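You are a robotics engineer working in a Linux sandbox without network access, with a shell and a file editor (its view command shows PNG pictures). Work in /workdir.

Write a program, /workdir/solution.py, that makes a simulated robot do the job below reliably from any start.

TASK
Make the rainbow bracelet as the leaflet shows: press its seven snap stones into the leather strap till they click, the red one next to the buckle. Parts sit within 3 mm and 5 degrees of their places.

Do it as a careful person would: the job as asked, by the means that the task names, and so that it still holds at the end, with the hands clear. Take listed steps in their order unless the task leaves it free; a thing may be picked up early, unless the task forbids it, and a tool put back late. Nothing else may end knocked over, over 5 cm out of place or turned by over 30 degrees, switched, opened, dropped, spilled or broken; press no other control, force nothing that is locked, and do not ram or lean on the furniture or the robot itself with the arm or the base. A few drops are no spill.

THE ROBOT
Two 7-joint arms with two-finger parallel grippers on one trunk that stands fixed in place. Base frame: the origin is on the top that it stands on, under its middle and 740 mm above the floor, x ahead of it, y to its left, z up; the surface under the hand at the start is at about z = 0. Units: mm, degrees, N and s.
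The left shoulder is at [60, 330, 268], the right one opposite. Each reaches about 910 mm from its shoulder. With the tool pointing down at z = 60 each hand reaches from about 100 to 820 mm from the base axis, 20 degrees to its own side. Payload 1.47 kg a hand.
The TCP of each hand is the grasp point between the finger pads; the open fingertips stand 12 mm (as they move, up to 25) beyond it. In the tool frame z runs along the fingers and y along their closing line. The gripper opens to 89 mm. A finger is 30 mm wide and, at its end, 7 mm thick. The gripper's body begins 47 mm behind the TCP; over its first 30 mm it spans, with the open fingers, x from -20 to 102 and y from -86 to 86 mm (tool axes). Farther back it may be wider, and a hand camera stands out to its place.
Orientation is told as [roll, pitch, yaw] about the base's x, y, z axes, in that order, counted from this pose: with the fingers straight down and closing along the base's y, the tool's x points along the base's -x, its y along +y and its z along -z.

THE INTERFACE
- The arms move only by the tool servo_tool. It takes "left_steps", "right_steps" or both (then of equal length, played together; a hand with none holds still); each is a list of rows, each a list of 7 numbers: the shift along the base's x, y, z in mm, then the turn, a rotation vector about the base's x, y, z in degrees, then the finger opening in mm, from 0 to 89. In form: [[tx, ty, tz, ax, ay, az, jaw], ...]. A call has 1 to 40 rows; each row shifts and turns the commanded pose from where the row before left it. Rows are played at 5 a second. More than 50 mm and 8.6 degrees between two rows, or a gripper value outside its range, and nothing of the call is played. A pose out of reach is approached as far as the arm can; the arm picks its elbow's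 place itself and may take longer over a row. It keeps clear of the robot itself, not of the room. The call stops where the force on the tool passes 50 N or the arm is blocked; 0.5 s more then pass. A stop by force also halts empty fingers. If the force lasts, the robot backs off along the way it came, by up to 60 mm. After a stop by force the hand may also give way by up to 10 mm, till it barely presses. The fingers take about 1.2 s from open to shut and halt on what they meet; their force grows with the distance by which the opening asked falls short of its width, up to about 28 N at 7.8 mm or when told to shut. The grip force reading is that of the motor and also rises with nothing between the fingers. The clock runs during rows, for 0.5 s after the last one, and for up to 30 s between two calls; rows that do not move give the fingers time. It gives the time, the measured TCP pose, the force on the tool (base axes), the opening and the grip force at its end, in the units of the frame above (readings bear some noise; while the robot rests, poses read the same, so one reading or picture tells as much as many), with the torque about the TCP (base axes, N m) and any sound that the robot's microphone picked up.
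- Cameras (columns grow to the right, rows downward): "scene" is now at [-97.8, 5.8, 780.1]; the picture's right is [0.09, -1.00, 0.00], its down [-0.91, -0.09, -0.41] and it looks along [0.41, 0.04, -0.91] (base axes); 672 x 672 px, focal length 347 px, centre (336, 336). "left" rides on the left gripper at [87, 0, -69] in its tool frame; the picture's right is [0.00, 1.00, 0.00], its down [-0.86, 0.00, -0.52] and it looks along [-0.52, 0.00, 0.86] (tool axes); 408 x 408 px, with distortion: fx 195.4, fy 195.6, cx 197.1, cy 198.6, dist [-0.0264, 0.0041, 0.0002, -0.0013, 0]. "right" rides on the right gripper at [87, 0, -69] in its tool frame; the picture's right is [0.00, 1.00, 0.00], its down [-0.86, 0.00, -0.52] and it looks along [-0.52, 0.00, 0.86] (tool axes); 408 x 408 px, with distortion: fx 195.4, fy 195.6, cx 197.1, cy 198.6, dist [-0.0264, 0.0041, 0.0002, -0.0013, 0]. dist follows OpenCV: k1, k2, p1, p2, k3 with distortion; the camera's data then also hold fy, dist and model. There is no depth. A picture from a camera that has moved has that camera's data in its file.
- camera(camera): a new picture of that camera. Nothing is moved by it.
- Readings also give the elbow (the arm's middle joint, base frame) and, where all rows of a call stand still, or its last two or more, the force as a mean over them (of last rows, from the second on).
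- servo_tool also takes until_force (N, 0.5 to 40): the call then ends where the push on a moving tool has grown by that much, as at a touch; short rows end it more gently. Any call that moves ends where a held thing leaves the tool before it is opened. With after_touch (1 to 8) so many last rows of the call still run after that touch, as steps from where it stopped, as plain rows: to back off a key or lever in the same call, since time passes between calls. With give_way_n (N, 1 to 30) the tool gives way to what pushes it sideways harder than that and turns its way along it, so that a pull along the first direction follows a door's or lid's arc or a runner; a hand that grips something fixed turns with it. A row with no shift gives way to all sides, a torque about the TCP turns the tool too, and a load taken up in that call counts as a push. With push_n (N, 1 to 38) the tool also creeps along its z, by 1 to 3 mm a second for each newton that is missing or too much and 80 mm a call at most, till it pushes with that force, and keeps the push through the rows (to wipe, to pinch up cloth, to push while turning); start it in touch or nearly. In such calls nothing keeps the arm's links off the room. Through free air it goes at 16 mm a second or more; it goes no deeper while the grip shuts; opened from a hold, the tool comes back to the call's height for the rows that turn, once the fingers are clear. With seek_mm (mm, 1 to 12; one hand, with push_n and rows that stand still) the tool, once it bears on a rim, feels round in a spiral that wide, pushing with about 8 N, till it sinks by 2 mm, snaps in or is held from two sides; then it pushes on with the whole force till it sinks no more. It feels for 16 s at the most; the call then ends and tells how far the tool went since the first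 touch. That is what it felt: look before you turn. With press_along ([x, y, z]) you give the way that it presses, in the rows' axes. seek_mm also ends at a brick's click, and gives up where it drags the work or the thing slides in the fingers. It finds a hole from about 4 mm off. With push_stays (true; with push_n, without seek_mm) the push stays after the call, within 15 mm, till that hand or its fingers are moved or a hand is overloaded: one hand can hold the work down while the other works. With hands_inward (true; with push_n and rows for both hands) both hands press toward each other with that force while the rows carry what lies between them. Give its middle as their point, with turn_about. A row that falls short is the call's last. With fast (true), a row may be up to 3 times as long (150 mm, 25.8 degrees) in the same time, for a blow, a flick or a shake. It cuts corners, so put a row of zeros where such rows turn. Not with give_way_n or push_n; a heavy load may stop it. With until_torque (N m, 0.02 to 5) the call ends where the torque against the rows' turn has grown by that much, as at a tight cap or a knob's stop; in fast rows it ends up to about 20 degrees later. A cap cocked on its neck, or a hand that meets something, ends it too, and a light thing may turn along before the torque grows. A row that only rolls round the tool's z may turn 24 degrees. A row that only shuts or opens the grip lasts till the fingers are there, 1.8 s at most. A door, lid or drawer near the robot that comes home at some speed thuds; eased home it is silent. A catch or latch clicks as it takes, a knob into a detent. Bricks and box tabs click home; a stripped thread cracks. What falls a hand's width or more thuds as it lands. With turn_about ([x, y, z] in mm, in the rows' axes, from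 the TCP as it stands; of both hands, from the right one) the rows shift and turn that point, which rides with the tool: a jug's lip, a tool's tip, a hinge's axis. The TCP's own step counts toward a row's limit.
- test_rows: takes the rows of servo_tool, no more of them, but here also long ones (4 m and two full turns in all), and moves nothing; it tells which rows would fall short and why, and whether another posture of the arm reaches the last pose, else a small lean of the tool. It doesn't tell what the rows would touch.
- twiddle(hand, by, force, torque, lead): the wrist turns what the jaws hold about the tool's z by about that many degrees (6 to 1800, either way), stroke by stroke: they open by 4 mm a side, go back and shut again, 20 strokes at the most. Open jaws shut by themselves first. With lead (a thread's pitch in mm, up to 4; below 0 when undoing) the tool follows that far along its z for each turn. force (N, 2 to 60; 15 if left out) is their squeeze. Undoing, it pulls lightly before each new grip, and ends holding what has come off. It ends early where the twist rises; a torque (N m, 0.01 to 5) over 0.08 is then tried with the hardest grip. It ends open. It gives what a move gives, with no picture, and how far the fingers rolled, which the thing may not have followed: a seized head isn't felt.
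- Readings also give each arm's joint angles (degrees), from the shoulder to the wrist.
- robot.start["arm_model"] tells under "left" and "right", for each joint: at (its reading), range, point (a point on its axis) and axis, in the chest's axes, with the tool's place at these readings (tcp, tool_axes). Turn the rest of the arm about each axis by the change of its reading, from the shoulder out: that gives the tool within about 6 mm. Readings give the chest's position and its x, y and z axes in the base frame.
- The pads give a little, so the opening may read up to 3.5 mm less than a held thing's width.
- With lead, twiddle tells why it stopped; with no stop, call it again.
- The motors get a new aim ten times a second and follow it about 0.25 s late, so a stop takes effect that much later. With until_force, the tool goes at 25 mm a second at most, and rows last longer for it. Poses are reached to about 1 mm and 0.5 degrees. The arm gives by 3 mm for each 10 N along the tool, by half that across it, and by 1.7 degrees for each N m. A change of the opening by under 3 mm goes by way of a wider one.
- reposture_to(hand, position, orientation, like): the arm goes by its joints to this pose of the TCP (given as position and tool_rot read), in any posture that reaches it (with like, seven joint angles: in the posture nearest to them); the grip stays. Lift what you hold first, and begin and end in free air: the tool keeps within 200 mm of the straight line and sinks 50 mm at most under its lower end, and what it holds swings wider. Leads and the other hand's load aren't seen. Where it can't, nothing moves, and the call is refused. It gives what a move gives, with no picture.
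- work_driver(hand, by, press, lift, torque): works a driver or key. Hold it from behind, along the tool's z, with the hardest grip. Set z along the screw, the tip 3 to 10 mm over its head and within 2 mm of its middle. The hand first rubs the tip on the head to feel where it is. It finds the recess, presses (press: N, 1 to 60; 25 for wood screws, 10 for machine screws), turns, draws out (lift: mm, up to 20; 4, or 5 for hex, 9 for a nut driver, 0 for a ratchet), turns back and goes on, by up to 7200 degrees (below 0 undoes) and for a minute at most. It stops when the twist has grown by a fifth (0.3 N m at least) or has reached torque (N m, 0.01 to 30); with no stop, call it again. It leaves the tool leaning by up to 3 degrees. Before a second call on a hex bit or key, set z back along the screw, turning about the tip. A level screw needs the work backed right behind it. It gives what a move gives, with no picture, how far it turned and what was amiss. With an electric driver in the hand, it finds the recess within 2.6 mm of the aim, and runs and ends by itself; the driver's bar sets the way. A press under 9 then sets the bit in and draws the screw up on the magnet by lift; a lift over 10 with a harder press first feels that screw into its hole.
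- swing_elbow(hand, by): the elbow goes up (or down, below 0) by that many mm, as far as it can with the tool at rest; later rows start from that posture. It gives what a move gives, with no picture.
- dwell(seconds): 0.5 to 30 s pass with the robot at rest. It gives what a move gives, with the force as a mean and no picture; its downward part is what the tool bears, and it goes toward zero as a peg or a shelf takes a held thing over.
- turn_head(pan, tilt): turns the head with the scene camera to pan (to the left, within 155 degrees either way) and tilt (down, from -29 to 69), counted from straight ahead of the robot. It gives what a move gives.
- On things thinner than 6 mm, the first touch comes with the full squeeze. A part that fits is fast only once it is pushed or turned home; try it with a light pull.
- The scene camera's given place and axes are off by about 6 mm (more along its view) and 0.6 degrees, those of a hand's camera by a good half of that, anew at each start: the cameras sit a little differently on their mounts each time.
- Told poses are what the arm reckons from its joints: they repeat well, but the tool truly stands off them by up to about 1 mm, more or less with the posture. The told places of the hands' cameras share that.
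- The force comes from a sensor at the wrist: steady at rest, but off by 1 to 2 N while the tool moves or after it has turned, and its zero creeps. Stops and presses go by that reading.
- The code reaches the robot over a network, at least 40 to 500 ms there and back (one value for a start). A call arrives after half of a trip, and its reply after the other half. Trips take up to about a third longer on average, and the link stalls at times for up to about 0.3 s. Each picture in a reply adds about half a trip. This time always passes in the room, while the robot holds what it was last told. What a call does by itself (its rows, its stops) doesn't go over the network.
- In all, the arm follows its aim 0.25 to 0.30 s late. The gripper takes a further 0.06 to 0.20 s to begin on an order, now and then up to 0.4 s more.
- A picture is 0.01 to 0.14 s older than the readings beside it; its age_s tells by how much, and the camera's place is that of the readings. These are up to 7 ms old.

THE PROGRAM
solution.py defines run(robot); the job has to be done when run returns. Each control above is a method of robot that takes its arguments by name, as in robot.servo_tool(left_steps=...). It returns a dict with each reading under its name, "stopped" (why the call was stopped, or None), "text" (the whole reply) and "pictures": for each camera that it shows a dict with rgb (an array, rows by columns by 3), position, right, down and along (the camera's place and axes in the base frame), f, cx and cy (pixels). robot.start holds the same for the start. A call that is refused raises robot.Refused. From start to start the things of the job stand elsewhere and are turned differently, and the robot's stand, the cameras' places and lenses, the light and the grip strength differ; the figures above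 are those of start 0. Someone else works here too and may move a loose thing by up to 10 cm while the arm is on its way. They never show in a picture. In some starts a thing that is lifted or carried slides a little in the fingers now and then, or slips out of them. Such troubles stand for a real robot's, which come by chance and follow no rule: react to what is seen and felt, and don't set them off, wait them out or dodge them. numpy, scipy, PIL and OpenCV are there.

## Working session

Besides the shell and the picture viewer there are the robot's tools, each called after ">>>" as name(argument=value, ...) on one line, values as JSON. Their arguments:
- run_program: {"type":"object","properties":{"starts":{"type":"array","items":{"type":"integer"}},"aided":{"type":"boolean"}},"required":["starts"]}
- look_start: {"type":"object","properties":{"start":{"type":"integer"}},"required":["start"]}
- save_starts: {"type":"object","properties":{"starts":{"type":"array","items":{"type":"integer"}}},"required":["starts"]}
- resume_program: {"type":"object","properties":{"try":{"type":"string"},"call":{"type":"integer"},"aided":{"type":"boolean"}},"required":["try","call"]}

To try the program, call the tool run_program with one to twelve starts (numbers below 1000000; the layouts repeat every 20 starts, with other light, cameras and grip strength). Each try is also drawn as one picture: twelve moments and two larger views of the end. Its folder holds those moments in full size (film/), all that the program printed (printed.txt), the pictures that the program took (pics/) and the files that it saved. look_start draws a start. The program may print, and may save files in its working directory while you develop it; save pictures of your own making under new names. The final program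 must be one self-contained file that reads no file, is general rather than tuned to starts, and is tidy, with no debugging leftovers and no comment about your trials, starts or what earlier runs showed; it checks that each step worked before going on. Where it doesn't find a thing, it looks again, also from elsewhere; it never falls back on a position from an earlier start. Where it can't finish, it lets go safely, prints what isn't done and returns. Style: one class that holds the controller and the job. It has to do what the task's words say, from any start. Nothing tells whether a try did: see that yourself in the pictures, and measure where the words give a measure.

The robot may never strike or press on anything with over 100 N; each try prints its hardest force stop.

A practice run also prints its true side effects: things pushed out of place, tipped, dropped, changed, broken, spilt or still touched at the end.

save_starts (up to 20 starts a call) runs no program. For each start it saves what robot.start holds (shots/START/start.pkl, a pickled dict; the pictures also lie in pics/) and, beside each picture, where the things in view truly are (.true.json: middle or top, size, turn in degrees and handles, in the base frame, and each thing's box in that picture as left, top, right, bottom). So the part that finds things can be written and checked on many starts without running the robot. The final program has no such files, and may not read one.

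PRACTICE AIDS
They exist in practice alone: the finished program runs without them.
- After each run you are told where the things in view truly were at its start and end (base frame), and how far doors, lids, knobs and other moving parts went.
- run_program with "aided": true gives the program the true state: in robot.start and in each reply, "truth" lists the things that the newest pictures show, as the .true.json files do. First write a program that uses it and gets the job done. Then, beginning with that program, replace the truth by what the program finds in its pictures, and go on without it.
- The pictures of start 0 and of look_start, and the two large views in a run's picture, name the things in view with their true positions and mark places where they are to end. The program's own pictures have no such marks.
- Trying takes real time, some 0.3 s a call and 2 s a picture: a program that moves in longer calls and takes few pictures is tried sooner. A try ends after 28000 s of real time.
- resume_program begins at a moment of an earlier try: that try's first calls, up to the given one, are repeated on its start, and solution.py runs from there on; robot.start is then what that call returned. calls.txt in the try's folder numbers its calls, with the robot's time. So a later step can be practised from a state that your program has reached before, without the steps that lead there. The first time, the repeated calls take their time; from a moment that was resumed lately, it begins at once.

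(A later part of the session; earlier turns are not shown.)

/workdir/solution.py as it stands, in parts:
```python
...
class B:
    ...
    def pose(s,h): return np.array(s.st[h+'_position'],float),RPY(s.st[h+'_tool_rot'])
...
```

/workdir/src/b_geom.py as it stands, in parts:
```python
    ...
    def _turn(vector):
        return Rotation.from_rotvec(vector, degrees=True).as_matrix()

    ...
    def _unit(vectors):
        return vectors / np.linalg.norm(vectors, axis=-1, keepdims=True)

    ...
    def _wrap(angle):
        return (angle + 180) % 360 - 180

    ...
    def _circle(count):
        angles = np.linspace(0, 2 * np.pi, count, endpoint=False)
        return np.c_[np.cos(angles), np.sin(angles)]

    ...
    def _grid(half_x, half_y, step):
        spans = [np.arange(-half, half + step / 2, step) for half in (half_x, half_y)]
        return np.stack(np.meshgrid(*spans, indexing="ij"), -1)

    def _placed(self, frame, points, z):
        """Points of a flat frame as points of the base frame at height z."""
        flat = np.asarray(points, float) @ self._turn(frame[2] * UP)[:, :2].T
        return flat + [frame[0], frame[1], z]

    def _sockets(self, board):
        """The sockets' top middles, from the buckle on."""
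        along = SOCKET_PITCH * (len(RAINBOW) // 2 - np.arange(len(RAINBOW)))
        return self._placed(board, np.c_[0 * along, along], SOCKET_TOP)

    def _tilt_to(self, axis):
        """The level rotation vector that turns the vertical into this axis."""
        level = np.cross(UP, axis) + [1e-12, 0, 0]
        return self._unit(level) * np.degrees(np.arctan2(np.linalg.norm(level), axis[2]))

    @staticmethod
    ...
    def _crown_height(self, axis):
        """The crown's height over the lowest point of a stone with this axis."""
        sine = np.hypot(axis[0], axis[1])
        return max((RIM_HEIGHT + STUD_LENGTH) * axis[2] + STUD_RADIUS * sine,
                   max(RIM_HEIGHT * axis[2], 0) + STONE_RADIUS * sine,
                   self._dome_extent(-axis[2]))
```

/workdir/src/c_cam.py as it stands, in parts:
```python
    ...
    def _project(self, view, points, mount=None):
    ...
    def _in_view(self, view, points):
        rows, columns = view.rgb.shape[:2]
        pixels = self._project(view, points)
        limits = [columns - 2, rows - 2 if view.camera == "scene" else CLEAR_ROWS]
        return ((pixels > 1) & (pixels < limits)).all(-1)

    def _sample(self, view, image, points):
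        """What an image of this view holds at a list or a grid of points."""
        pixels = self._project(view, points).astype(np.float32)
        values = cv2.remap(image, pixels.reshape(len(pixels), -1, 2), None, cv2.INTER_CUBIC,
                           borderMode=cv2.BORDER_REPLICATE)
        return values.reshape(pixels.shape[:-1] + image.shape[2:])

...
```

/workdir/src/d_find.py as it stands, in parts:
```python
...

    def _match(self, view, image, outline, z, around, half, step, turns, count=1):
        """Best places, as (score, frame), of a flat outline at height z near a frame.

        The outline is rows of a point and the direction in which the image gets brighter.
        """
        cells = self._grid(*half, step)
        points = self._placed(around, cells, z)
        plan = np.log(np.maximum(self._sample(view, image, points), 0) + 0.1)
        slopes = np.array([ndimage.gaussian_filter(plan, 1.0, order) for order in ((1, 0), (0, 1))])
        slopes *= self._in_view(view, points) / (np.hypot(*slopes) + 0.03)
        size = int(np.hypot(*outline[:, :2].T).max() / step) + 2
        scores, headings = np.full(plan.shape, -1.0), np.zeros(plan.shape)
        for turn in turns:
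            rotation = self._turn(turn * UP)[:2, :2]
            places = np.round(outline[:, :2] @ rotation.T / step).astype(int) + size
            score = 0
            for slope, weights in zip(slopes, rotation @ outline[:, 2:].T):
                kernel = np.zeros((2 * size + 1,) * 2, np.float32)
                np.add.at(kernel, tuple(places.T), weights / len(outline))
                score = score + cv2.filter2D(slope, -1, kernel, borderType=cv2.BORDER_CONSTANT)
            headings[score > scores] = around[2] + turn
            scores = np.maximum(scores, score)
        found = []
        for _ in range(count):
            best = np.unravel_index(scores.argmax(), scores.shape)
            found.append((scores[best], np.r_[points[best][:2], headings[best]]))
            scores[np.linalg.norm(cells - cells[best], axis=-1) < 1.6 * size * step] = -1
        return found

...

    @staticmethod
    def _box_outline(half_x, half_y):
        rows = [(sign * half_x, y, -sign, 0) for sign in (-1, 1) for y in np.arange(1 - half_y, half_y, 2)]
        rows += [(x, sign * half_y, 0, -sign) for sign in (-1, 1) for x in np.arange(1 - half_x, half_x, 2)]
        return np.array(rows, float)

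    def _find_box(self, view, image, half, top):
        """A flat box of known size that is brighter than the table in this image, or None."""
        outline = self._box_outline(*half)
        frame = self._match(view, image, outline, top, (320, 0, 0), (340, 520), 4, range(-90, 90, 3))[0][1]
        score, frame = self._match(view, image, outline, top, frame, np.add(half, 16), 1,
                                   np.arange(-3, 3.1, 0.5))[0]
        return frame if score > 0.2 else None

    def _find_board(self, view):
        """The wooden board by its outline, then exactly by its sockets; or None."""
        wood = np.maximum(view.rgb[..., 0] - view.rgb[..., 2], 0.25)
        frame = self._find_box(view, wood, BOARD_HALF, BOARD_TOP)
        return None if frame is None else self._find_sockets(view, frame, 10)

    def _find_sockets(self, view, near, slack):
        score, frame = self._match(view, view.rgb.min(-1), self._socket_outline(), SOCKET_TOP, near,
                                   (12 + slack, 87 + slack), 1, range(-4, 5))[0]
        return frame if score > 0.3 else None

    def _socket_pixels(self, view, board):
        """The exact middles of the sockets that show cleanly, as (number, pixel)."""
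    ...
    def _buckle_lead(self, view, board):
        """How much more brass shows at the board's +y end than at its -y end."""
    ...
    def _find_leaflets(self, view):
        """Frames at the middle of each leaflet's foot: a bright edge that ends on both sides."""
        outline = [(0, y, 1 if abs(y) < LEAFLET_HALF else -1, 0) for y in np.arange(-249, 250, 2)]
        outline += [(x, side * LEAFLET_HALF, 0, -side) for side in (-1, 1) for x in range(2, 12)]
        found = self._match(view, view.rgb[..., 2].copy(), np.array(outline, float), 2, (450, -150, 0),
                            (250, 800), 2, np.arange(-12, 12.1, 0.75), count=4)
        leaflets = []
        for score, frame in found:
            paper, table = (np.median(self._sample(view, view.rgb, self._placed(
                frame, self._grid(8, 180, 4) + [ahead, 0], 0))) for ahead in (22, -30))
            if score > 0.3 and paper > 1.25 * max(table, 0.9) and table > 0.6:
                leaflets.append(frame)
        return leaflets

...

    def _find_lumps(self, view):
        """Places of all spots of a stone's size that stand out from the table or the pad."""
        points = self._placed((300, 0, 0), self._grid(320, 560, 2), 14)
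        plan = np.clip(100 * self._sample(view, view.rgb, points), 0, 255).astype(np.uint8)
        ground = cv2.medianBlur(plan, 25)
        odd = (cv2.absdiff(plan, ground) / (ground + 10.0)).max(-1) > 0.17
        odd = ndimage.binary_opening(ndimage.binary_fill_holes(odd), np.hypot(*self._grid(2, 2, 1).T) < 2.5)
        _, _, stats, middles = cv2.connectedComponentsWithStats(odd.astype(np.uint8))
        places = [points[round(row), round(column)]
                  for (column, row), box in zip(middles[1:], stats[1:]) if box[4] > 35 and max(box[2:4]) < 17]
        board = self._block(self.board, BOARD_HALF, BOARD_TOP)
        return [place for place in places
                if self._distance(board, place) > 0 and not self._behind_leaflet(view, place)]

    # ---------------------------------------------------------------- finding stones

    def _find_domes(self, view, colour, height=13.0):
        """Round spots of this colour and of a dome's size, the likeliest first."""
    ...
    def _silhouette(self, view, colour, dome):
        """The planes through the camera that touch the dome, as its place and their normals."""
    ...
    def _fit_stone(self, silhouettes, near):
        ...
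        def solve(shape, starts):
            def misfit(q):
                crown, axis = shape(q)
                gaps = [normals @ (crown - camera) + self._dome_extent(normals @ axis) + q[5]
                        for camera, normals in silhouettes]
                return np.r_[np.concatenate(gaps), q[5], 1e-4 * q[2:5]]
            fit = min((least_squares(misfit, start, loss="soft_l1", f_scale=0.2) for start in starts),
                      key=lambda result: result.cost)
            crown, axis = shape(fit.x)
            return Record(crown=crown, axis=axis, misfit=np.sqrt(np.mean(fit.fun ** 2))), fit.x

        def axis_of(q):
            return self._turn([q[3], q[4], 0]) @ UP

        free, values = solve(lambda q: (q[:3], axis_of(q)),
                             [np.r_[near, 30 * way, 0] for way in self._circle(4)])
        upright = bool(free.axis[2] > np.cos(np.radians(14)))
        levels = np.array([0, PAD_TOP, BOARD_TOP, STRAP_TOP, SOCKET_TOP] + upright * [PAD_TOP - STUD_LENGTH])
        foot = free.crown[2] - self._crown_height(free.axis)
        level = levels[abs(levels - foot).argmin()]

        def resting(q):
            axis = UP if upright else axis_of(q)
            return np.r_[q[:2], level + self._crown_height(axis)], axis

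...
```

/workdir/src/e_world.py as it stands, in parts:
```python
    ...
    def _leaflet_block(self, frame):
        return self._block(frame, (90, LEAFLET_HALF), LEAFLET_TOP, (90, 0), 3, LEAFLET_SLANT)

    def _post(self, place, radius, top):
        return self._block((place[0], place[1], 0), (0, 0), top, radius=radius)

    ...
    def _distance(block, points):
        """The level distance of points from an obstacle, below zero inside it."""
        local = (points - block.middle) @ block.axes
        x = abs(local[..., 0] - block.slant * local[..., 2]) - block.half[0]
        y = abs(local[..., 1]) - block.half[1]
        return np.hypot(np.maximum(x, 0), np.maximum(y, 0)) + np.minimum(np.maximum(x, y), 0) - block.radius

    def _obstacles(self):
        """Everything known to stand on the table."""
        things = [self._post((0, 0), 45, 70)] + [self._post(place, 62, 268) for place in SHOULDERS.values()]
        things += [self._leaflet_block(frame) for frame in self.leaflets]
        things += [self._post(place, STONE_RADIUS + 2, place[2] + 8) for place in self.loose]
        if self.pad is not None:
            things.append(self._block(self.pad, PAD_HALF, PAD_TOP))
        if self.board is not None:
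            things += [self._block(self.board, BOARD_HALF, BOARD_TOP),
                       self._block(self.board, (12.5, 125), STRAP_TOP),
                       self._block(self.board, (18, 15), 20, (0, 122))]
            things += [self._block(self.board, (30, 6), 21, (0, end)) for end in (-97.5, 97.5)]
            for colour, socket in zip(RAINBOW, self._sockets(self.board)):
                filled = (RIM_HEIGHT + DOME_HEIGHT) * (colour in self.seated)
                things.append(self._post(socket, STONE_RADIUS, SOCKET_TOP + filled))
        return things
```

```bash
cd /workdir/src && cat > a_head.py <<'E'
"""Makes the rainbow bracelet: presses seven snap stones into the sockets of the strap.

Units are mm, degrees and N, in the base frame. A tool pose is [x, y, z, tilt about x,
tilt about y, yaw]; a flat frame is [x, y, heading]. A stone is given by its crown (the
middle of the circle where dome and rim meet) and its axis (from the stud to the dome).
A hold tells where the crown is in the tool's axes and how the tool leans against the
stone about the closing line. A step that doesn't work out raises RuntimeError.
"""
import itertools
import re
from types import SimpleNamespace as Record

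import cv2
import numpy as np
from scipy import ndimage
from scipy.optimize import least_squares
from scipy.spatial.transform import Rotation

# The leaflet's order from the buckle on. Hue, its tolerance, saturation and brightness
# hold for a picture that is balanced on the table's colour.
RAINBOW = {
    "red": (1, 8, 0.76, 1.15),
    "orange": (18, 7, 0.80, 1.55),
    "yellow": (47, 9, 0.78, 1.7),
    "green": (121, 25, 0.56, 0.9),
    "teal": (177, 22, 0.62, 0.9),
    "blue": (230, 17, 0.70, 1.1),
    "purple": (270, 21, 0.52, 0.9),
}

# Sizes of the kit's parts.
STONE_RADIUS, RIM_HEIGHT = 10.0, 6.0
STUD_RADIUS, STUD_LENGTH = 2.7, 4.0
DOME_RADIUS, DOME_HEIGHT = 9.5, 6.0
SOCKET_RADIUS, HOLE_RADIUS, SOCKET_PITCH, SOCKET_TOP = 10.2, 3.5, 25.0, 21.7
BOARD_HALF, BOARD_TOP, STRAP_TOP = (35.0, 150.0), 14.0, 17.0
PAD_HALF, PAD_TOP = (50.0, 130.0), 8.0
LEAFLET_HALF, LEAFLET_TOP, LEAFLET_SLANT = 210.0, 265.0, 0.66

# The robot.
SHOULDERS = {"left": np.array([60.0, 330.0]), "right": np.array([60.0, -330.0])}
REST_POSES = {"left": np.array([300.0, 400, 340, 0, 0, 180]),
              "right": np.array([300.0, -400, 340, 0, 0, 180])}
WRIST_SPAN = (175.0, 710.0)  # level distances from its shoulder at which a wrist can stand
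TOOL_DOWN = np.diag([-1.0, 1.0, -1.0])
AHEAD, ACROSS, UP = np.eye(3)
TIP = 25.1  # from the TCP to the fingertips at small openings
JAW_OPEN, JAW_SHUT = 27.0, 0.0

# The way of working.
APPROACH, HOVER = 55.0, 34.0  # straight ways to a grip and down to a stone's place
LEAST_ROOM = 1.5
TOUCH_FORCE, PRESS_FORCE = 6.0, 13.0
ATTEMPTS = 10


class BraceletMaker:
    """Finds the kit, plans grips and routes, and snaps the stones in one by one."""

    def __init__(self, robot):
        self.robot = robot
        self.state = dict(robot.start)
        self.hand = "left"  # the hand at work; the other one rests
        self.jaw = JAW_OPEN
        self.mounts = {camera: np.zeros(6) for camera in ("scene", *SHOULDERS)}
        self.table_colour = {}
        self.board = None  # its y axis points to the buckle once a hand has seen it
        self.board_seen_by = {}
        self.pad = None
        self.leaflets = []
        self.spares = []
        self.loose = {}  # where the stones lie that are still to be set
        self.let_downs = []  # (colour, place) where a close look showed no such stone
        self.seated = []
        self.snapped = False  # whether the last sound was a stone going in, not coming out
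E
python - <<'E'
import re
s=open('c_cam.py').read()
s=s.replace('''        limits = [columns - 2, rows - 2 if view.camera == "scene" else CLEAR_ROWS]
        return ((pixels > 1) & (pixels < limits)).all(-1)
''','''        right, down = np.moveaxis(pixels - view.lens[:2, 2], -1, 0)
        past_fingers = (view.camera == "scene") | (down < 16 + 0.6 * np.maximum(abs(right) - 40, 0))
        return ((pixels > 1) & (pixels < [columns - 2, rows - 2])).all(-1) & past_fingers
''')
open('c_cam.py','w').write(s)

s=open('b_geom.py').read()
s=s.replace('''        return self._unit(level) * np.degrees(np.arctan2(np.linalg.norm(level), axis[2]))
''','''        return self._unit(level) * self._slope(axis)[..., None]
''').replace('''    def _tilt_to(self''','''    @staticmethod
    def _slope(axis):
        """The angle between an axis and the vertical."""
        return np.degrees(np.arccos(np.clip(axis[..., 2], -1, 1)))

    def _tilt_to(self''')
open('b_geom.py','w').write(s)

s=open('d_find.py').read()
s=s.replace('around, half, step, turns, count=1):','around, slack, step, turns, count=1):')
s=s.replace('''        cells = self._grid(*half, step)
''','''        cells = self._grid(*(np.ceil(abs(outline[:, :2]).max(0)) + slack + 4), step)
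''')
s=s.replace('''        found = []
        for _ in range(count):''','''        scores[(abs(cells) > slack).any(-1)] = -1
        found = []
        for _ in range(count):''')
s=s.replace('''(320, 0, 0), (340, 520), 4,''','''(320, 0, 0), (290, 390), 4,''')
s=s.replace('''top, frame, np.add(half, 16), 1,
                                   np.arange(-3, 3.1, 0.5))[0]''','''top, frame, 12, 1, np.arange(-3, 3.1, 0.5))[0]''')
s=s.replace('''SOCKET_TOP, near,
                                   (12 + slack, 87 + slack), 1, range(-4, 5))[0]''','''SOCKET_TOP,
                                   near, slack, 1, range(-4, 5))[0]''')
s=s.replace('(250, 800), 2, np','(240, 620), 2, np').replace('if score > 0.3 and paper','if score > 0.4 and paper')
a=s.index('    def _find_lumps'); b=s.index('    # ---------------------------------------------------------------- finding stones')
s=s[:a]+'''    def _refine_pad(self, view):
        """Moves the pad onto those of its edges that a close picture shows."""
        outline = self._box_outline(*PAD_HALF)
        inward = np.arange(-9, 9.01, 0.25)
        points = self._placed(self.pad, outline[:, None, :2] + outline[:, None, 2:] * inward[:, None], PAD_TOP)
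        red, _, blue = np.moveaxis(self._sample(view, view.rgb, points), -1, 0)
        rises = ndimage.gaussian_filter1d(2 * red - blue, 3, order=1)
        good = self._in_view(view, points).all(1) & (rises.max(1) > 0.02)
        if good.sum() < 25:
            return
        edges = points[good, rises[good].argmax(1)]
        weights = (150 / np.linalg.norm(edges - view.position, axis=1)) ** 2

        def misfit(frame):
            local = (edges - [*frame[:2], 0]) @ self._turn(frame[2] * UP)
            gaps = ((local[:, :2] - outline[good, :2]) * outline[good, 2:]).sum(1)
            return np.r_[weights * gaps, 0.15 * (frame - self.pad)]

        self.pad = least_squares(misfit, self.pad, loss="soft_l1", f_scale=0.3).x

    def _find_spares(self, view):
        """Places of the stones on the pad that aren't part of the rainbow."""
        points = self._placed(self.pad, self._grid(*np.subtract(PAD_HALF, 10), 1), PAD_TOP + RIM_HEIGHT)
        plan = self._sample(view, view.rgb, points)
        odd = abs(plan / np.median(plan, (0, 1)) - 1).max(-1) > 0.16
        labels, count = ndimage.label(ndimage.binary_fill_holes(odd))
        spots = [points[labels == label + 1] for label in range(count)]
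        return [spot.mean(0) for spot in spots if len(spot) > 110
                and all(np.linalg.norm(spot.mean(0) - place) > 15 for place in self.loose.values())]

'''+s[b:]
s=s.replace('upright = bool(free.axis[2] > np.cos(np.radians(14)))','upright = bool(self._slope(free.axis) < 17)')
open('d_find.py','w').write(s)

s=open('e_world.py').read()
s=s.replace('''        things = [self._post((0, 0), 45, 70)] + [self._post(place, 62, 268) for place in SHOULDERS.values()]
        things += [self._leaflet_block(frame) for frame in self.leaflets]
        things += [self._post(place, STONE_RADIUS + 2, place[2] + 8) for place in self.loose]
''','''        stones = self.spares + [place for colour, place in self.loose.items() if colour != without]
        things = [self._post(place, STONE_RADIUS + 2, place[2] + 8) for place in stones]
        things += [self._leaflet_block(frame) for frame in self.leaflets]
''').replace('def _obstacles(self):','def _obstacles(self, without=None):').replace('Everything known to stand on the table.','Everything known to stand on the table, but for one loose stone.')
s+='''
    def _gripper(self, jaw):
        """Points on the hand in the tool's axes, each with the extra room that it is given."""
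        points = [(x, side * y, TIP - back, back / 12)
                  for back, thickness in ((0, 7), (10, 13), (25, 15), (40, 28), (55, 42))
                  for x in np.linspace(-15, 15, 7 if back < 20 else 3) for side in (-1, 1)
                  for y in np.linspace(min(jaw / 2, STONE_RADIUS), jaw / 2 + thickness, 3)]
        points += [(x, y, z, 8) for x in (-20, 40, 102) for y in (-56, 0, 56) for z in (-47, -90)]
        points += [(46 * x, 56 * y, z, 8) for x, y in self._circle(12) for z in range(-80, -300, -50)]
        return np.array(points)

    def _room(self, poses, jaw, things, headroom=0.9):
        """For each pose, the least level gap between the hand and what is as high as it."""
        hand = self._gripper(jaw)
        points = poses[:, None, :3] + hand[:, :3] @ self._axes(poses).transpose(0, 2, 1)
        extra = np.broadcast_to(hand[:, 3], points.shape[:2])
        heights = points[..., 2] - extra - headroom
        gaps = np.where(heights < 0, -99.0, 99.0)
        for thing in things:
            low = heights < thing.top
            gaps[low] = np.minimum(gaps[low], self._distance(thing, points[low]) - extra[low])
        return gaps.min(1)
'''
open('e_world.py','w').write(s)
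E
cat > f_move.py <<'E'

    # ---------------------------------------------------------------- poses and routes

    def _axes(self, poses):
        """The tool's axes, as columns."""
        return self._turn(poses[..., 3:] * [1, 1, 0]) @ self._turn(poses[..., 3:] * UP) @ TOOL_DOWN

    @staticmethod
    def _easy_yaw(hand, positions):
        """The yaw at which the last wrist joint is in the middle of its range."""
        x, y = np.moveaxis(positions[..., :2] - SHOULDERS[hand], -1, 0)
        return np.degrees(np.arctan2(y, x)) + 180

    def _poses(self, hand, positions, axes, twist=0.0):
        """Poses whose yaw is wound so that the last wrist joint is nearest to a twist."""
        tilts = self._tilt_to(-axes[..., 2])
        spun = self._turn(-tilts) @ axes @ TOOL_DOWN
        near = self._easy_yaw(hand, positions) + twist
        yaws = near + self._wrap(np.degrees(np.arctan2(spun[..., 1, 0], spun[..., 0, 0])) - near)
        return np.concatenate([positions, tilts[..., :2], yaws[..., None]], -1)

    def _reading(self, name):
        return np.array(self.state[f"{self.hand}_{name}"], float)

    def _here(self):
        axes = Rotation.from_euler("xyz", self._reading("tool_rot"), degrees=True).as_matrix() @ TOOL_DOWN
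        twist = self._reading("joint angles")[6] * np.sign(SHOULDERS[self.hand][1])
        return self._poses(self.hand, self._reading("position"), axes, twist)

    @staticmethod
    def _shifted(poses, shift):
        return np.concatenate([poses[..., :3] + shift, poses[..., 3:]], -1)

    def _backed(self, poses, distance):
        return self._shifted(poses, -distance * self._axes(poses)[..., 2])

    def _span(self, hand, poses):
        return np.linalg.norm(self._backed(poses, 250)[..., :2] - SHOULDERS[hand], axis=-1)

    def _strain(self, hand, poses):
        """A cost that grows toward the ends of an arm's reach and with the tool's tilt."""
        span = self._span(hand, poses)
        twist = abs(poses[..., 5] - self._easy_yaw(hand, poses))
        tilt = np.linalg.norm(poses[..., 3:5], axis=-1)
        cost = (0.6 * np.maximum(WRIST_SPAN[0] + 50 - span, 0) + 0.3 * np.maximum(span + 130 - WRIST_SPAN[1], 0)
                + 0.2 * np.maximum(twist - 125, 0) + 0.1 * tilt + 0.5 * np.maximum(tilt - 40, 0))
        possible = (span > WRIST_SPAN[0]) & (span < WRIST_SPAN[1]) & (twist < 165) & (tilt < 66)
        return np.where(possible, cost, np.inf)

    @staticmethod
    def _path(waypoints, step, turn=8.0):
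        """Poses from the first waypoint to the last, no more than a step and a turn apart."""
        poses = [waypoints[0]]
        for start, end in zip(waypoints, waypoints[1:]):
            change = end - start
            count = max(np.linalg.norm(change[:3]) / step, (np.hypot(*change[3:5]) + abs(change[5])) / turn)
            poses += list(np.linspace(start, end, int(np.ceil(count)) + 1)[1:])
        return np.array(poses)

    def _rows(self, path, jaw):
        axes = self._axes(path)
        turns = Rotation.from_matrix(axes[1:] @ axes[:-1].transpose(0, 2, 1)).as_rotvec(degrees=True)
        return np.c_[np.diff(path[:, :3], axis=0), turns, np.full(len(turns), jaw)].tolist()

    def _routes(self, start, goal):
        """Waypoints of free ways to a goal: as low as may be, and well ahead of the trunk."""
        things = self._obstacles()
        for ahead in (150, 220, 290):
            for height in (0, 120, 170, 240, 340):
                ends = np.array([start, goal])
                ends[:, 2] = np.maximum(ends[:, 2], height)
                vias = ends.copy()
                vias[:, 0] = np.maximum(vias[:, 0], ahead)
                route = [ends[0], *vias, ends[1], goal]
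                path = self._path(route, 15)
                spans, rooms = self._span(self.hand, path), self._room(path, JAW_OPEN, things, 11)
                if (spans.min() > min(WRIST_SPAN[0] + 15, spans[0] - 2, spans[-1] - 2)
                        and rooms.min() > -3):
                    yield route
                    break

    def _reachable(self, waypoints, jaw=JAW_OPEN):
        rows = self._rows(self._path([self._here(), *waypoints], 400, 60), jaw)
        return "fall short" not in self.robot.test_rows(**{f"{self.hand}_steps": rows})["text"]

    # ---------------------------------------------------------------- moving

    def _servo(self, rows, **options):
        """Plays rows with the hand at work, listens, and gives the reason for a stop."""
        reply = self.robot.servo_tool(**{f"{self.hand}_steps": rows}, **options)
        self.state.update(reply)
        for sound in re.findall("snap|click|pop", str(reply.get("heard"))):
            self.snapped = sound != "pop"
        return reply["stopped"]

    def _nudge(self, shift, count=1, **options):
        return self._servo([[*map(float, shift), 0, 0, 0, self.jaw]] * count, **options)

    def _drive(self, waypoints, step=35.0, **options):
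        path = self._path([self._here(), *waypoints], step)
        for first in range(0, len(path) - 1, 40):
            stopped = self._servo(self._rows(path[first:first + 41], self.jaw), **options)
            if stopped:
                raise RuntimeError(stopped)

    def _travel(self, goal):
        """Takes the hand through free air to a pose; tells whether there was a way."""
        for route in self._routes(self._here(), goal):
            if self._reachable(route, self.jaw):
                self._drive(route)
                return True
        return False

    def _settle(self, goal):
        """Works off what the joints' friction has left between the tool and its goal."""
        for _ in range(5):
            error = goal[:3] - self._reading("position")
            if abs(error).max() < 0.45:
                break
            self._nudge(0.8 * np.clip(error, -2.5, 2.5))

    def _set_jaw(self, jaw):
        self.jaw = jaw
        self._nudge((0, 0, 0))

    def _holding(self):
        return self.jaw == JAW_SHUT and self._reading("finger_gap") > 3

    def _rest(self):
        """Takes the hand out of the scene camera's and the other hand's way."""
        goal = REST_POSES[self.hand]
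        if abs(self._here() - goal).max() < 10 or self._travel(goal):
            return
        high = self._here()
        high[[0, 2]] = np.maximum(high[[0, 2]], (150, goal[2] + 30))
        self._servo(self._rows(self._path([self._here(), high], 35), self.jaw))
        self.state.update(self.robot.reposture_to(hand=self.hand, position=goal[:3].tolist(),
                                                  orientation=[0, 0, float(goal[5])]))

    def _use(self, hand):
        """Puts a hand to work, with its camera calibrated."""
        if hand != self.hand:
            self._rest()
            self.hand = hand
        if hand not in self.board_seen_by:
            self.board_seen_by[hand] = self._calibrate()
        self.board = self.board_seen_by[hand]
E
cat > g_see.py <<'E'

    # ---------------------------------------------------------------- looking round

    def _close_views(self, place, spot=(15, 0, 75)):
        """Pictures from ever new sides in which a place is at a spot of the tool's frame."""
        outward = np.cross(UP, self._unit(np.r_[place[:2] - SHOULDERS[self.hand], 0]))
        axes = np.array([self._turn(tilt * outward) @ self._turn(yaw * UP) @ TOOL_DOWN
                         for tilt in (0, 15, 28) for yaw in range(0, 360, 10)])
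        poses = self._poses(self.hand, place - axes @ spot, axes)
        costs = self._strain(self.hand, poses) + 0.3 * np.maximum(150 - poses[:, 0] - 87 * axes[:, 0, 0], 0)
        costs[self._room(poses, JAW_OPEN, self._obstacles(), 12) < 4] = np.inf
        while np.isfinite(costs).any():
            best = np.argmin(costs + 0.03 * abs(poses[:, 5] - self._here()[5]))
            costs[best] = np.inf
            if self._travel(poses[best]):
                costs[abs(self._wrap(poses[:, 5] - poses[best, 5])) < 65] = np.inf
                self._nudge((0, 0, 0))
                yield self._look(self.hand)

    def _adjust(self, sightings, board, board_known=False):
        """The camera's mount and the board that explain sightings (view, socket, pixel)."""
        def misfit(q):
            sockets = self._sockets(board if board_known else q[6:])
            errors = [self._project(view, sockets[number], q[:6]) - pixel for view, number, pixel in sightings]
            return np.r_[np.ravel(errors) / 0.3, q[:3] / 3, q[3:6] / 0.4, (q[6:] - board) / 100]

        fit = least_squares(misfit, np.r_[np.zeros(6), board], loss="soft_l1", f_scale=2)
        if np.median(abs(fit.fun)) > 1.5:
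            raise RuntimeError("the pictures of the sockets don't agree")
        return fit.x[:6], fit.x[6:]

    def _calibrate(self):
        """Learns how the hand's camera sits from the sockets; gives the board as it sees it."""
        board, sightings, leads = self.board, [], []
        for view in self._close_views(self._placed(board, (0, 0), SOCKET_TOP) + AHEAD * max(130 - board[0], 0),
                                      (35, 0, 100)):
            frame = self._find_sockets(view, board, 25)
            pixels = [] if frame is None else self._socket_pixels(view, frame)
            if len(pixels) >= 3:
                board = frame
                sightings += [(view, number, pixel) for number, pixel in pixels]
                leads.append(self._buckle_lead(view, frame))
            if len(leads) >= 3 and abs(sum(leads)) > 0.05:
                break
        if len(leads) < 2 or abs(sum(leads)) < 0.02:
            raise RuntimeError("the strap's sockets and buckle weren't seen")
        self.mounts[self.hand], board = self._adjust(sightings, board)
        return board + [0, 0, 180 * (sum(leads) < 0)]

    def _find_kit(self):
        """Finds the strap from the head, then exactly from a hand, and aligns the cameras."""
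        for pan, tilt in ((0, 65), (25, 60), (-25, 60), (0, 48)):
            self.robot.turn_head(pan=pan, tilt=tilt)
            self.robot.dwell(seconds=0.5)
            view = self._look("scene")
            self.board = self._find_board(view)
            if self.board is not None:
                break
        else:
            raise RuntimeError("the board with the strap wasn't found")
        self._take_stock(view)
        seen = self.board.copy()
        self._use(self._handiest(seen)[0])
        seen[2] += 180 * round((self.board[2] - seen[2]) / 180)
        sightings = [(view, *pair) for pair in enumerate(self._project(view, self._sockets(seen)))]
        self.mounts["scene"] = self._adjust(sightings, self.board, board_known=True)[0]
        self._take_stock(view)

    def _take_stock(self, view):
        """Notes where everything is in a picture from the head."""
        self.leaflets = self._find_leaflets(view) or self.leaflets
        pad = self._find_box(view, view.rgb[..., 0].copy(), PAD_HALF, PAD_TOP)
        self.pad = self.pad if pad is None else pad
        self.loose = {}
        self._note_stones(view, [colour for colour in RAINBOW if colour not in self.seated], 1.2)
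        if pad is not None:
            self.spares = self._find_spares(view)

    def _note_stones(self, view, colours, most_doubt, within=np.inf):
        for colour in colours:
            least = most_doubt
            for dome in self._find_domes(view, colour):
                doubt = dome.doubt + 0.5 * sum(other == colour and np.linalg.norm(dome.place - place) < 15
                                               for other, place in self.let_downs)
                if doubt < least and np.linalg.norm(dome.place - view.position) < within:
                    least, self.loose[colour] = doubt, dome.place

    def _search(self, colour):
        """Looks for a stone from the head, then with the hands from several places."""
        self._rest()
        self._take_stock(self._look("scene"))
        for x, y in ((240, 300), (200, 60), (330, 120), (330, -100), (240, -280), (150, -60)):
            if colour in self.loose:
                return
            self._use("left" if y > 0 else "right")
            for view in itertools.islice(self._close_views(np.array([x, y, 0.0]), (0, 0, 190)), 3):
                self._note_stones(view, [colour], 1.3, within=420)
                if colour in self.loose:
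                    return
        raise RuntimeError("it is nowhere to be seen")

    def _dome_near(self, view, colour, place, slack):
        domes = [dome for dome in self._find_domes(view, colour, place[2])
                 if np.linalg.norm(dome.place - place) < slack]
        return domes[0] if domes else None

    def _sight(self, view, colour, slack):
        """A loose stone's silhouette in a close picture, or None; notes what lies near."""
        self._note_stones(view, set(self.loose) - {colour}, 0.7, within=240)
        if self.pad is not None:
            self._refine_pad(view)
        dome = self._dome_near(view, colour, self.loose[colour], slack)
        return dome and self._silhouette(view, colour, dome)

    def _measure(self, colour):
        """Finds exactly how a stone lies, from two sides."""
        place, silhouettes = self.loose[colour], []
        for count, view in enumerate(self._close_views(place), 1):
            silhouettes += filter(None, [self._sight(view, colour, 22)])
            if len(silhouettes) == 2:
                stone = self._fit_stone(silhouettes, place)
                self.loose[colour] = stone.crown + stone.axis * DOME_HEIGHT / 2
                return stone
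            if count - len(silhouettes) == 2:
                break
        self.let_downs.append((colour, place))
        raise RuntimeError("it isn't where it was seen")

    def _shows_seated(self, view, colour):
        top = self._seat(colour).crown + UP * DOME_HEIGHT / 3
        return self._dome_near(view, colour, top, 3.0) is not None

    def _unconfirmed(self, colours):
        """Those of these stones that no close picture shows on their sockets."""
        view = self._look(self.hand)
        return [colour for colour in colours if not self._shows_seated(view, colour)
                and not any(self._shows_seated(other, colour)
                            for other in itertools.islice(self._close_views(self._seat(colour).crown), 3))]
E
cat > h_plan.py <<'E'

    # ---------------------------------------------------------------- planning grips

    def _stone_frames(self, headings, slopes, spins):
        """Frames with z along a stone's axis and y along a line on which fingers may close."""
        return Rotation.from_euler("ZYZ", list(itertools.product(headings, slopes, spins)),
                                   degrees=True).as_matrix()

    def _site(self, crown, axis=UP):
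        """Where a stone lies or is to lie, with the closing lines all round it."""
        slope = self._slope(axis)
        heading = np.degrees(np.arctan2(axis[1], axis[0])) if slope > 1 else self.board[2]
        return Record(crown=crown, frames=self._stone_frames([heading], [slope], np.arange(0, 360, 7.5)))

    def _seat(self, colour):
        return self._site(self._sockets(self.board)[list(RAINBOW).index(colour)] + UP * RIM_HEIGHT)

    def _free_site(self, colour, slope=0):
        """A spot of bare table, handy for both arms, where a stone can lie at a slope."""
        points = self._placed((300, 0, 0), self._grid(120, 240, 10), 0).reshape(-1, 3)
        room = np.min([self._distance(thing, points) for thing in self._obstacles(colour)], axis=0)
        point = points[np.argmax(np.minimum(room, 55) - 0.08 * np.linalg.norm(points - 280 * AHEAD, axis=1))]
        frames = self._stone_frames(range(0, 360, 15), [slope], [0, 180] if slope else [0])
        return Record(crown=point + UP * self._crown_height(frames[0, :, 2]), frames=frames)

    def _holds(self, stone):
        """Ways for the fingertips to hold a stone by its rim, with a cost for each."""
        most = 30 if self._slope(stone.axis) < 50 else 180
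        holds = []
        for lean, shift in itertools.product(range(-most, most + 1, 10), (0, -6, 6, -11, 11)):
            sine, cosine = np.sin(np.radians(lean)), np.cos(np.radians(lean))
            # For pressing, the fingertips have to end above the stone's base.
            depth = 1.5 * cosine - 2 * abs(sine) if abs(lean) <= 30 else 4.0
            crown = np.array([shift, 0, TIP - depth]) + RIM_HEIGHT / 2 * np.array([sine, 0, -cosine])
            holds.append(Record(crown=crown, lean=lean, cost=0.4 * min(abs(lean), 40) + abs(shift)))
        return holds

    def _stances(self, hand, site, hold, things, jaw=JAW_OPEN, backs=()):
        """Poses with room in which a hold puts its stone at a site, the cheapest first."""
        axes = site.frames @ self._turn(hold.lean * ACROSS) @ TOOL_DOWN
        poses = self._poses(hand, site.crown - axes @ hold.crown, axes)
        costs = self._strain(hand, poses) + 20 * abs(axes[:, 2, 1])
        poses, costs = poses[np.isfinite(costs)], costs[np.isfinite(costs)]
        if not len(poses):
            return []
        rooms = np.min([self._room(self._backed(poses, back), jaw, things) for back in (0, *backs)], axis=0)
        costs += 3 * np.maximum(5 - rooms, 0) + 0.2 * np.maximum(20 - rooms, 0)
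        return [Record(pose=poses[index], cost=costs[index], reachable=None)
                for index in np.argsort(costs) if rooms[index] >= LEAST_ROOM]

    def _visit(self, start, over, pose):
        """Waypoints from a start by way of a pose over a site down to it, or None."""
        route = next(self._routes(start, over), None)
        return route and [*route, pose, self._shifted(pose, UP * HOVER)]

    def _transfers(self, hand, colour, stone, target):
        """Grips on a stone with which a hand has room to set it at a target, cheapest first."""
        things, source = self._obstacles(colour), self._site(stone.crown, stone.axis)
        yaw, plans = self._here()[5], []
        for hold in self._holds(stone):
            sets = self._stances(hand, target, hold, things)
            grips = sets and self._stances(hand, source, hold, things, backs=(10, 25, APPROACH))
            for grip, setting in itertools.product(grips, sets):
                turning = abs(grip.pose[5] - yaw) + abs(setting.pose[5] - grip.pose[5])
                plans.append(Record(hold=hold, grip=grip, setting=setting, target=target,
                                    cost=hold.cost + grip.cost + setting.cost + 0.015 * turning))
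        return sorted(plans, key=lambda plan: plan.cost)

    def _first_reachable(self, plans):
        """The first of these transfers that the arm can follow from where it is, or None."""
        tests = 0
        for plan in plans:
            grip, setting = plan.grip, plan.setting
            if grip.reachable is False or setting.reachable is False:
                continue
            tests += 1
            if tests > 80:
                break
            fetch = self._visit(self._here(), self._backed(grip.pose, APPROACH), grip.pose)
            grip.reachable = grip.reachable or bool(fetch and self._reachable(fetch))
            if grip.reachable:
                bring = self._visit(self._lifted(grip.pose), self._lifted(setting.pose), setting.pose)
                setting.reachable = bool(bring and self._reachable(fetch + bring))
                if setting.reachable:
                    return plan
        return None

    def _lifted(self, pose):
        """The pose straight over this one at which a held stone passes over all others."""
        tips = self._backed(pose, -TIP)[2]
        return self._shifted(pose, UP * max(SOCKET_TOP + HOVER - tips, 10))

    def _handiest(self, place):
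        """Both hands, first the one to work at a place."""
        def cost(hand):
            span = np.linalg.norm(place[:2] - SHOULDERS[hand])
            return abs(span - 370) + 110 * (hand != self.hand)

        return sorted(SHOULDERS, key=cost)

    def _plan(self, colour, stone):
        """A transfer to the socket if there is one, else to where a better grip can be had."""
        slopes = [slope for slope in (0, 40, 90) if slope == 0 or slope < self._slope(stone.axis) - 20]
        for slope, hand in itertools.product([None, *slopes], self._handiest(stone.crown)):
            target = self._seat(colour) if slope is None else self._free_site(colour, slope)
            plans = self._transfers(hand, colour, stone, target)
            if plans:
                self._use(hand)
                plan = self._first_reachable(plans)
                if plan:
                    plan.seats = slope is None
                    return plan
        raise RuntimeError("no grip reaches it")
E
cat > i_job.py <<'E'

    # ---------------------------------------------------------------- handling a stone

    def _pick(self, colour, stone, plan):
        """Takes a last look, grips the stone and lifts it; gives its crown in the tool's axes."""
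        if not self._travel(self._backed(plan.grip.pose, APPROACH)):
            raise RuntimeError("there is no way to it")
        self._nudge((0, 0, 0))
        silhouette = self._sight(self._look(self.hand), colour, 6)
        if silhouette is None:
            raise RuntimeError("it is no longer under the hand")
        crown = self._fit_stone([*stone.silhouettes, silhouette], stone.crown).crown
        grip = self._shifted(plan.grip.pose, crown - stone.crown)
        self._drive([self._backed(grip, 15)], step=14)
        self._settle(self._backed(grip, 15))
        self._drive([grip], step=4, until_force=TOUCH_FORCE)
        self._settle(grip)
        self._set_jaw(JAW_SHUT)
        grip = self._here()
        if abs(self._reading("finger_gap") - 2 * STONE_RADIUS) > 2:
            self._set_jaw(JAW_OPEN)
            raise RuntimeError("the fingers didn't close on its rim")
        self._drive([self._lifted(grip)], step=15)
        return (crown - grip[:3]) @ self._axes(grip) * [1, 0, 1]

    def _lower(self, pose, held, crown, force):
        """Brings a point of the tool over a crown's place and down till it bears."""
        goal = np.r_[crown - self._axes(pose) @ held, pose[3:]]
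        if not self._travel(self._lifted(goal)):
            raise RuntimeError("there is no way to its place")
        self._drive([self._shifted(goal, 9 * UP)], step=5, until_force=TOUCH_FORCE)
        self._settle(self._shifted(goal, 9 * UP))
        self._nudge(-UP, 17, until_force=force)
        return goal

    def _release(self):
        self._set_jaw(JAW_OPEN)
        self._drive([self._shifted(self._here(), APPROACH * UP)], step=14)

    def _snap_in(self, colour, plan, held):
        """Presses the held stone into its socket, feeling for the hole if it doesn't click."""
        self.snapped = False
        self._lower(plan.setting.pose, held, self._seat(colour).crown, PRESS_FORCE)
        if not self.snapped and self._holding():
            self._nudge((0, 0, 0), 5, push_n=1.3 * PRESS_FORCE, seek_mm=5)
        if not self.snapped:
            raise RuntimeError("it didn't click")
        self._release()

    def _put_down(self, colour):
        """Ends with open fingers in free air; a stone in them is first set on the table."""
        self._nudge((self._lifted(self._here()) - self._here())[:3] / 4, 4)
        if self._holding():
            site = self._free_site(colour)
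            here = self._here()
            self._lower(np.r_[here[:3], 0, 0, 180], (TIP - RIM_HEIGHT) * UP, site.crown, TOUCH_FORCE / 2)
            self._release()
        self._set_jaw(JAW_OPEN)

    def _attempt(self, colour):
        """One go at a stone: it ends snapped in, or lying so that the next go can do it."""
        if colour not in self.loose:
            self._search(colour)
        self._use(self._handiest(self.loose[colour])[0])
        stone = self._measure(colour)
        plan = self._plan(colour, stone)
        held = self._pick(colour, stone, plan)
        del self.loose[colour]
        if not plan.seats:
            self._lower(plan.setting.pose, held, plan.target.crown, TOUCH_FORCE / 2)
            self._release()
            self.loose[colour] = plan.target.crown
            return
        self._snap_in(colour, plan, held)
        self.seated.append(colour)
        if not self.snapped or self._unconfirmed([colour]):
            self.seated.remove(colour)
            raise RuntimeError("it didn't stay in its socket")

    # ---------------------------------------------------------------- the job

    def _set_stone(self, colour):
        for _ in range(ATTEMPTS):
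            try:
                self._attempt(colour)
            except (RuntimeError, self.robot.Refused) as trouble:
                print(f"The {colour} stone needs another go: {trouble}")
                self.loose.pop(colour, None)
                self._put_down(colour)
            if colour in self.seated:
                return
        raise RuntimeError(f"the {colour} stone couldn't be set")

    def make(self):
        try:
            for self.hand in SHOULDERS:
                self._drive([self._shifted(self._here(), UP * max(REST_POSES[self.hand][2] - self._here()[2], 1))])
                self._rest()
            self._find_kit()
            for colour in RAINBOW:
                self._set_stone(colour)
        except (RuntimeError, self.robot.Refused) as trouble:
            print(f"Stopping: {trouble}")
        self._rest()
        missing = [colour for colour in RAINBOW if colour not in self.seated]
        print(f"Not snapped in: {', '.join(missing)}" if missing else "All seven stones are snapped in.")
E
cat > z_run.py <<'E'


def run(robot):
    BraceletMaker(robot).make()
E
python - <<'E'
s=open('d_find.py').read()
s=s.replace('''            return Record(crown=crown, axis=axis, misfit=np.sqrt(np.mean(fit.fun ** 2))), fit.x
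''','''            return Record(crown=crown, axis=axis, silhouettes=silhouettes,
                          misfit=np.sqrt(np.mean(fit.fun ** 2))), fit.x
''').replace('''        upright = bool(''','''        if free.misfit > 1.0 or not 0 < free.crown[2] < 50:
            raise RuntimeError("its pictures don't agree")
        upright = bool(''')
open('d_find.py','w').write(s)
E
cat > ../dev/tail.py <<'E'


# ======================= development wrapper =======================
import time, pickle, traceback
np.set_printoptions(suppress=True, precision=1, linewidth=220)
LOG = open('log.txt', 'w')
def log(*a):
    print(*a, file=LOG); LOG.flush()
class Spy:
    def __init__(s, r):
        s.r = r; s.start = r.start; s.Refused = r.Refused; s.n = 0; s.T = {}; s.note(r.start); s.clock = 0; s.pics = 0; s.tests = 0
    def note(s, rep):
        for t in rep.get('truth') or []: s.T[t['name'].split()[0]] = t
    def __getattr__(s, name):
        def f(**k):
            s.n += 1
            rep = getattr(s.r, name)(**k); s.note(rep); s.clock = rep.get('clock', s.clock)
            h = 'left' if 'left_steps' in k else 'right' if 'right_steps' in k else k.get('hand')
            if name == 'servo_tool':
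                rows = np.array(k[h + '_steps'])
                log(f"  #{s.n} t{s.clock} {h[0]} {len(rows)}r", rows[:, :3].sum(0), {a: b for a, b in k.items() if 'steps' not in a} or '', 'p', rep[h + '_position'], rep[h + '_tool_rot'], 'F', rep[h + '_force'], 'gap', rep[h + '_finger_gap'], 'HEARD ' + str(rep['heard']) if rep.get('heard') else '', 'STOP ' + rep['stopped'][:150] if rep['stopped'] else '')
            elif name == 'test_rows':
                s.tests += 1
                if 'fall short' in rep['text']: log(f"  #{s.n} test {len(k[h + '_steps'])}r", rep['text'][:170].replace('\n', ' '))
            else:
                s.pics += name == 'camera'
                log(f"  #{s.n} {name}", k, rep.get('heard') or '')
            return rep
        return f
class Dev(BraceletMaker):
    def tr(s, c):
        t = s.robot.T.get(c)
        return f"TRUE {t['centre']} tilt {t.get('tilt')}" if t else ''
    def _calibrate(s):
        b = super()._calibrate(); log('CAL', s.hand, np.round(s.mounts[s.hand], 2).tolist(), np.round(b, 2).tolist()); return b
    def _look(s, c):
        v = super()._look(c); v.n = s.robot.n
        s.meta = getattr(s, 'meta', {}); s.meta[v.n] = dict(mounts=dict(s.mounts), table_colour=dict(s.table_colour), board=s.board, pad=s.pad, leaflets=s.leaflets, loose=dict(s.loose), spares=s.spares, seated=list(s.seated), hand=s.hand, T=dict(s.robot.T), state={k: x for k, x in s.state.items() if k not in ('pictures', 'truth', 'text')})
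        pickle.dump(s.meta, open('meta.pkl', 'wb'))
        return v
    def _take_stock(s, v):
        super()._take_stock(v); log('STOCK', s.board, 'pad', s.pad, 'leaf', s.leaflets, '\n   ', s.loose, 'spares', s.spares)
    def _attempt(s, c):
        s.c = c; log('ATTEMPT', c); super()._attempt(c)
    def _fit_stone(s, sil, near):
        r = super()._fit_stone(sil, near); log('FIT', s.c, len(sil), r.crown, s._tilt_to(r.axis), round(r.misfit, 2), s.tr(s.c), 'pad', s.pad); return r
    def _plan(s, c, st):
        t = time.process_time(); p = super()._plan(c, st)
        log('PLAN', c, s.hand, 'hold', p.hold.crown, p.hold.lean, 'grip', p.grip.pose, 'set', p.setting.pose, 'cost %.0f' % p.cost, p.seats, 'cpu %.1f' % (time.process_time() - t)); return p
    def _pick(s, c, st, p):
        h = super()._pick(c, st, p); log('HELD', c, h); return h
    def _unconfirmed(s, cs):
        r = super()._unconfirmed(cs); log('CONFIRM', cs, r, [s.tr(c) for c in cs]); return r
_print = print
def print(*a, **k):
    _print(*a, **k)
    if 'file' not in k: log('PRINT', *a)
def run(robot):
    spy = Spy(robot)
    try: Dev(spy).make()
    except Exception: log(traceback.format_exc()); raise
    print('clock', spy.clock, 'calls', spy.n, 'pics', spy.pics, 'tests', spy.tests)
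E
cat > ../dev/build.sh <<'E'
cd /workdir
if [ "$1" = final ]; then cat src/[a-z]_*.py > solution.py; else cat src/[a-y]_*.py dev/tail.py $2 > solution.py; fi
python -m py_compile solution.py && wc -l solution.py; rm -rf __pycache__
E
bash ../dev/build.sh
```

```text
1041 solution.py
```

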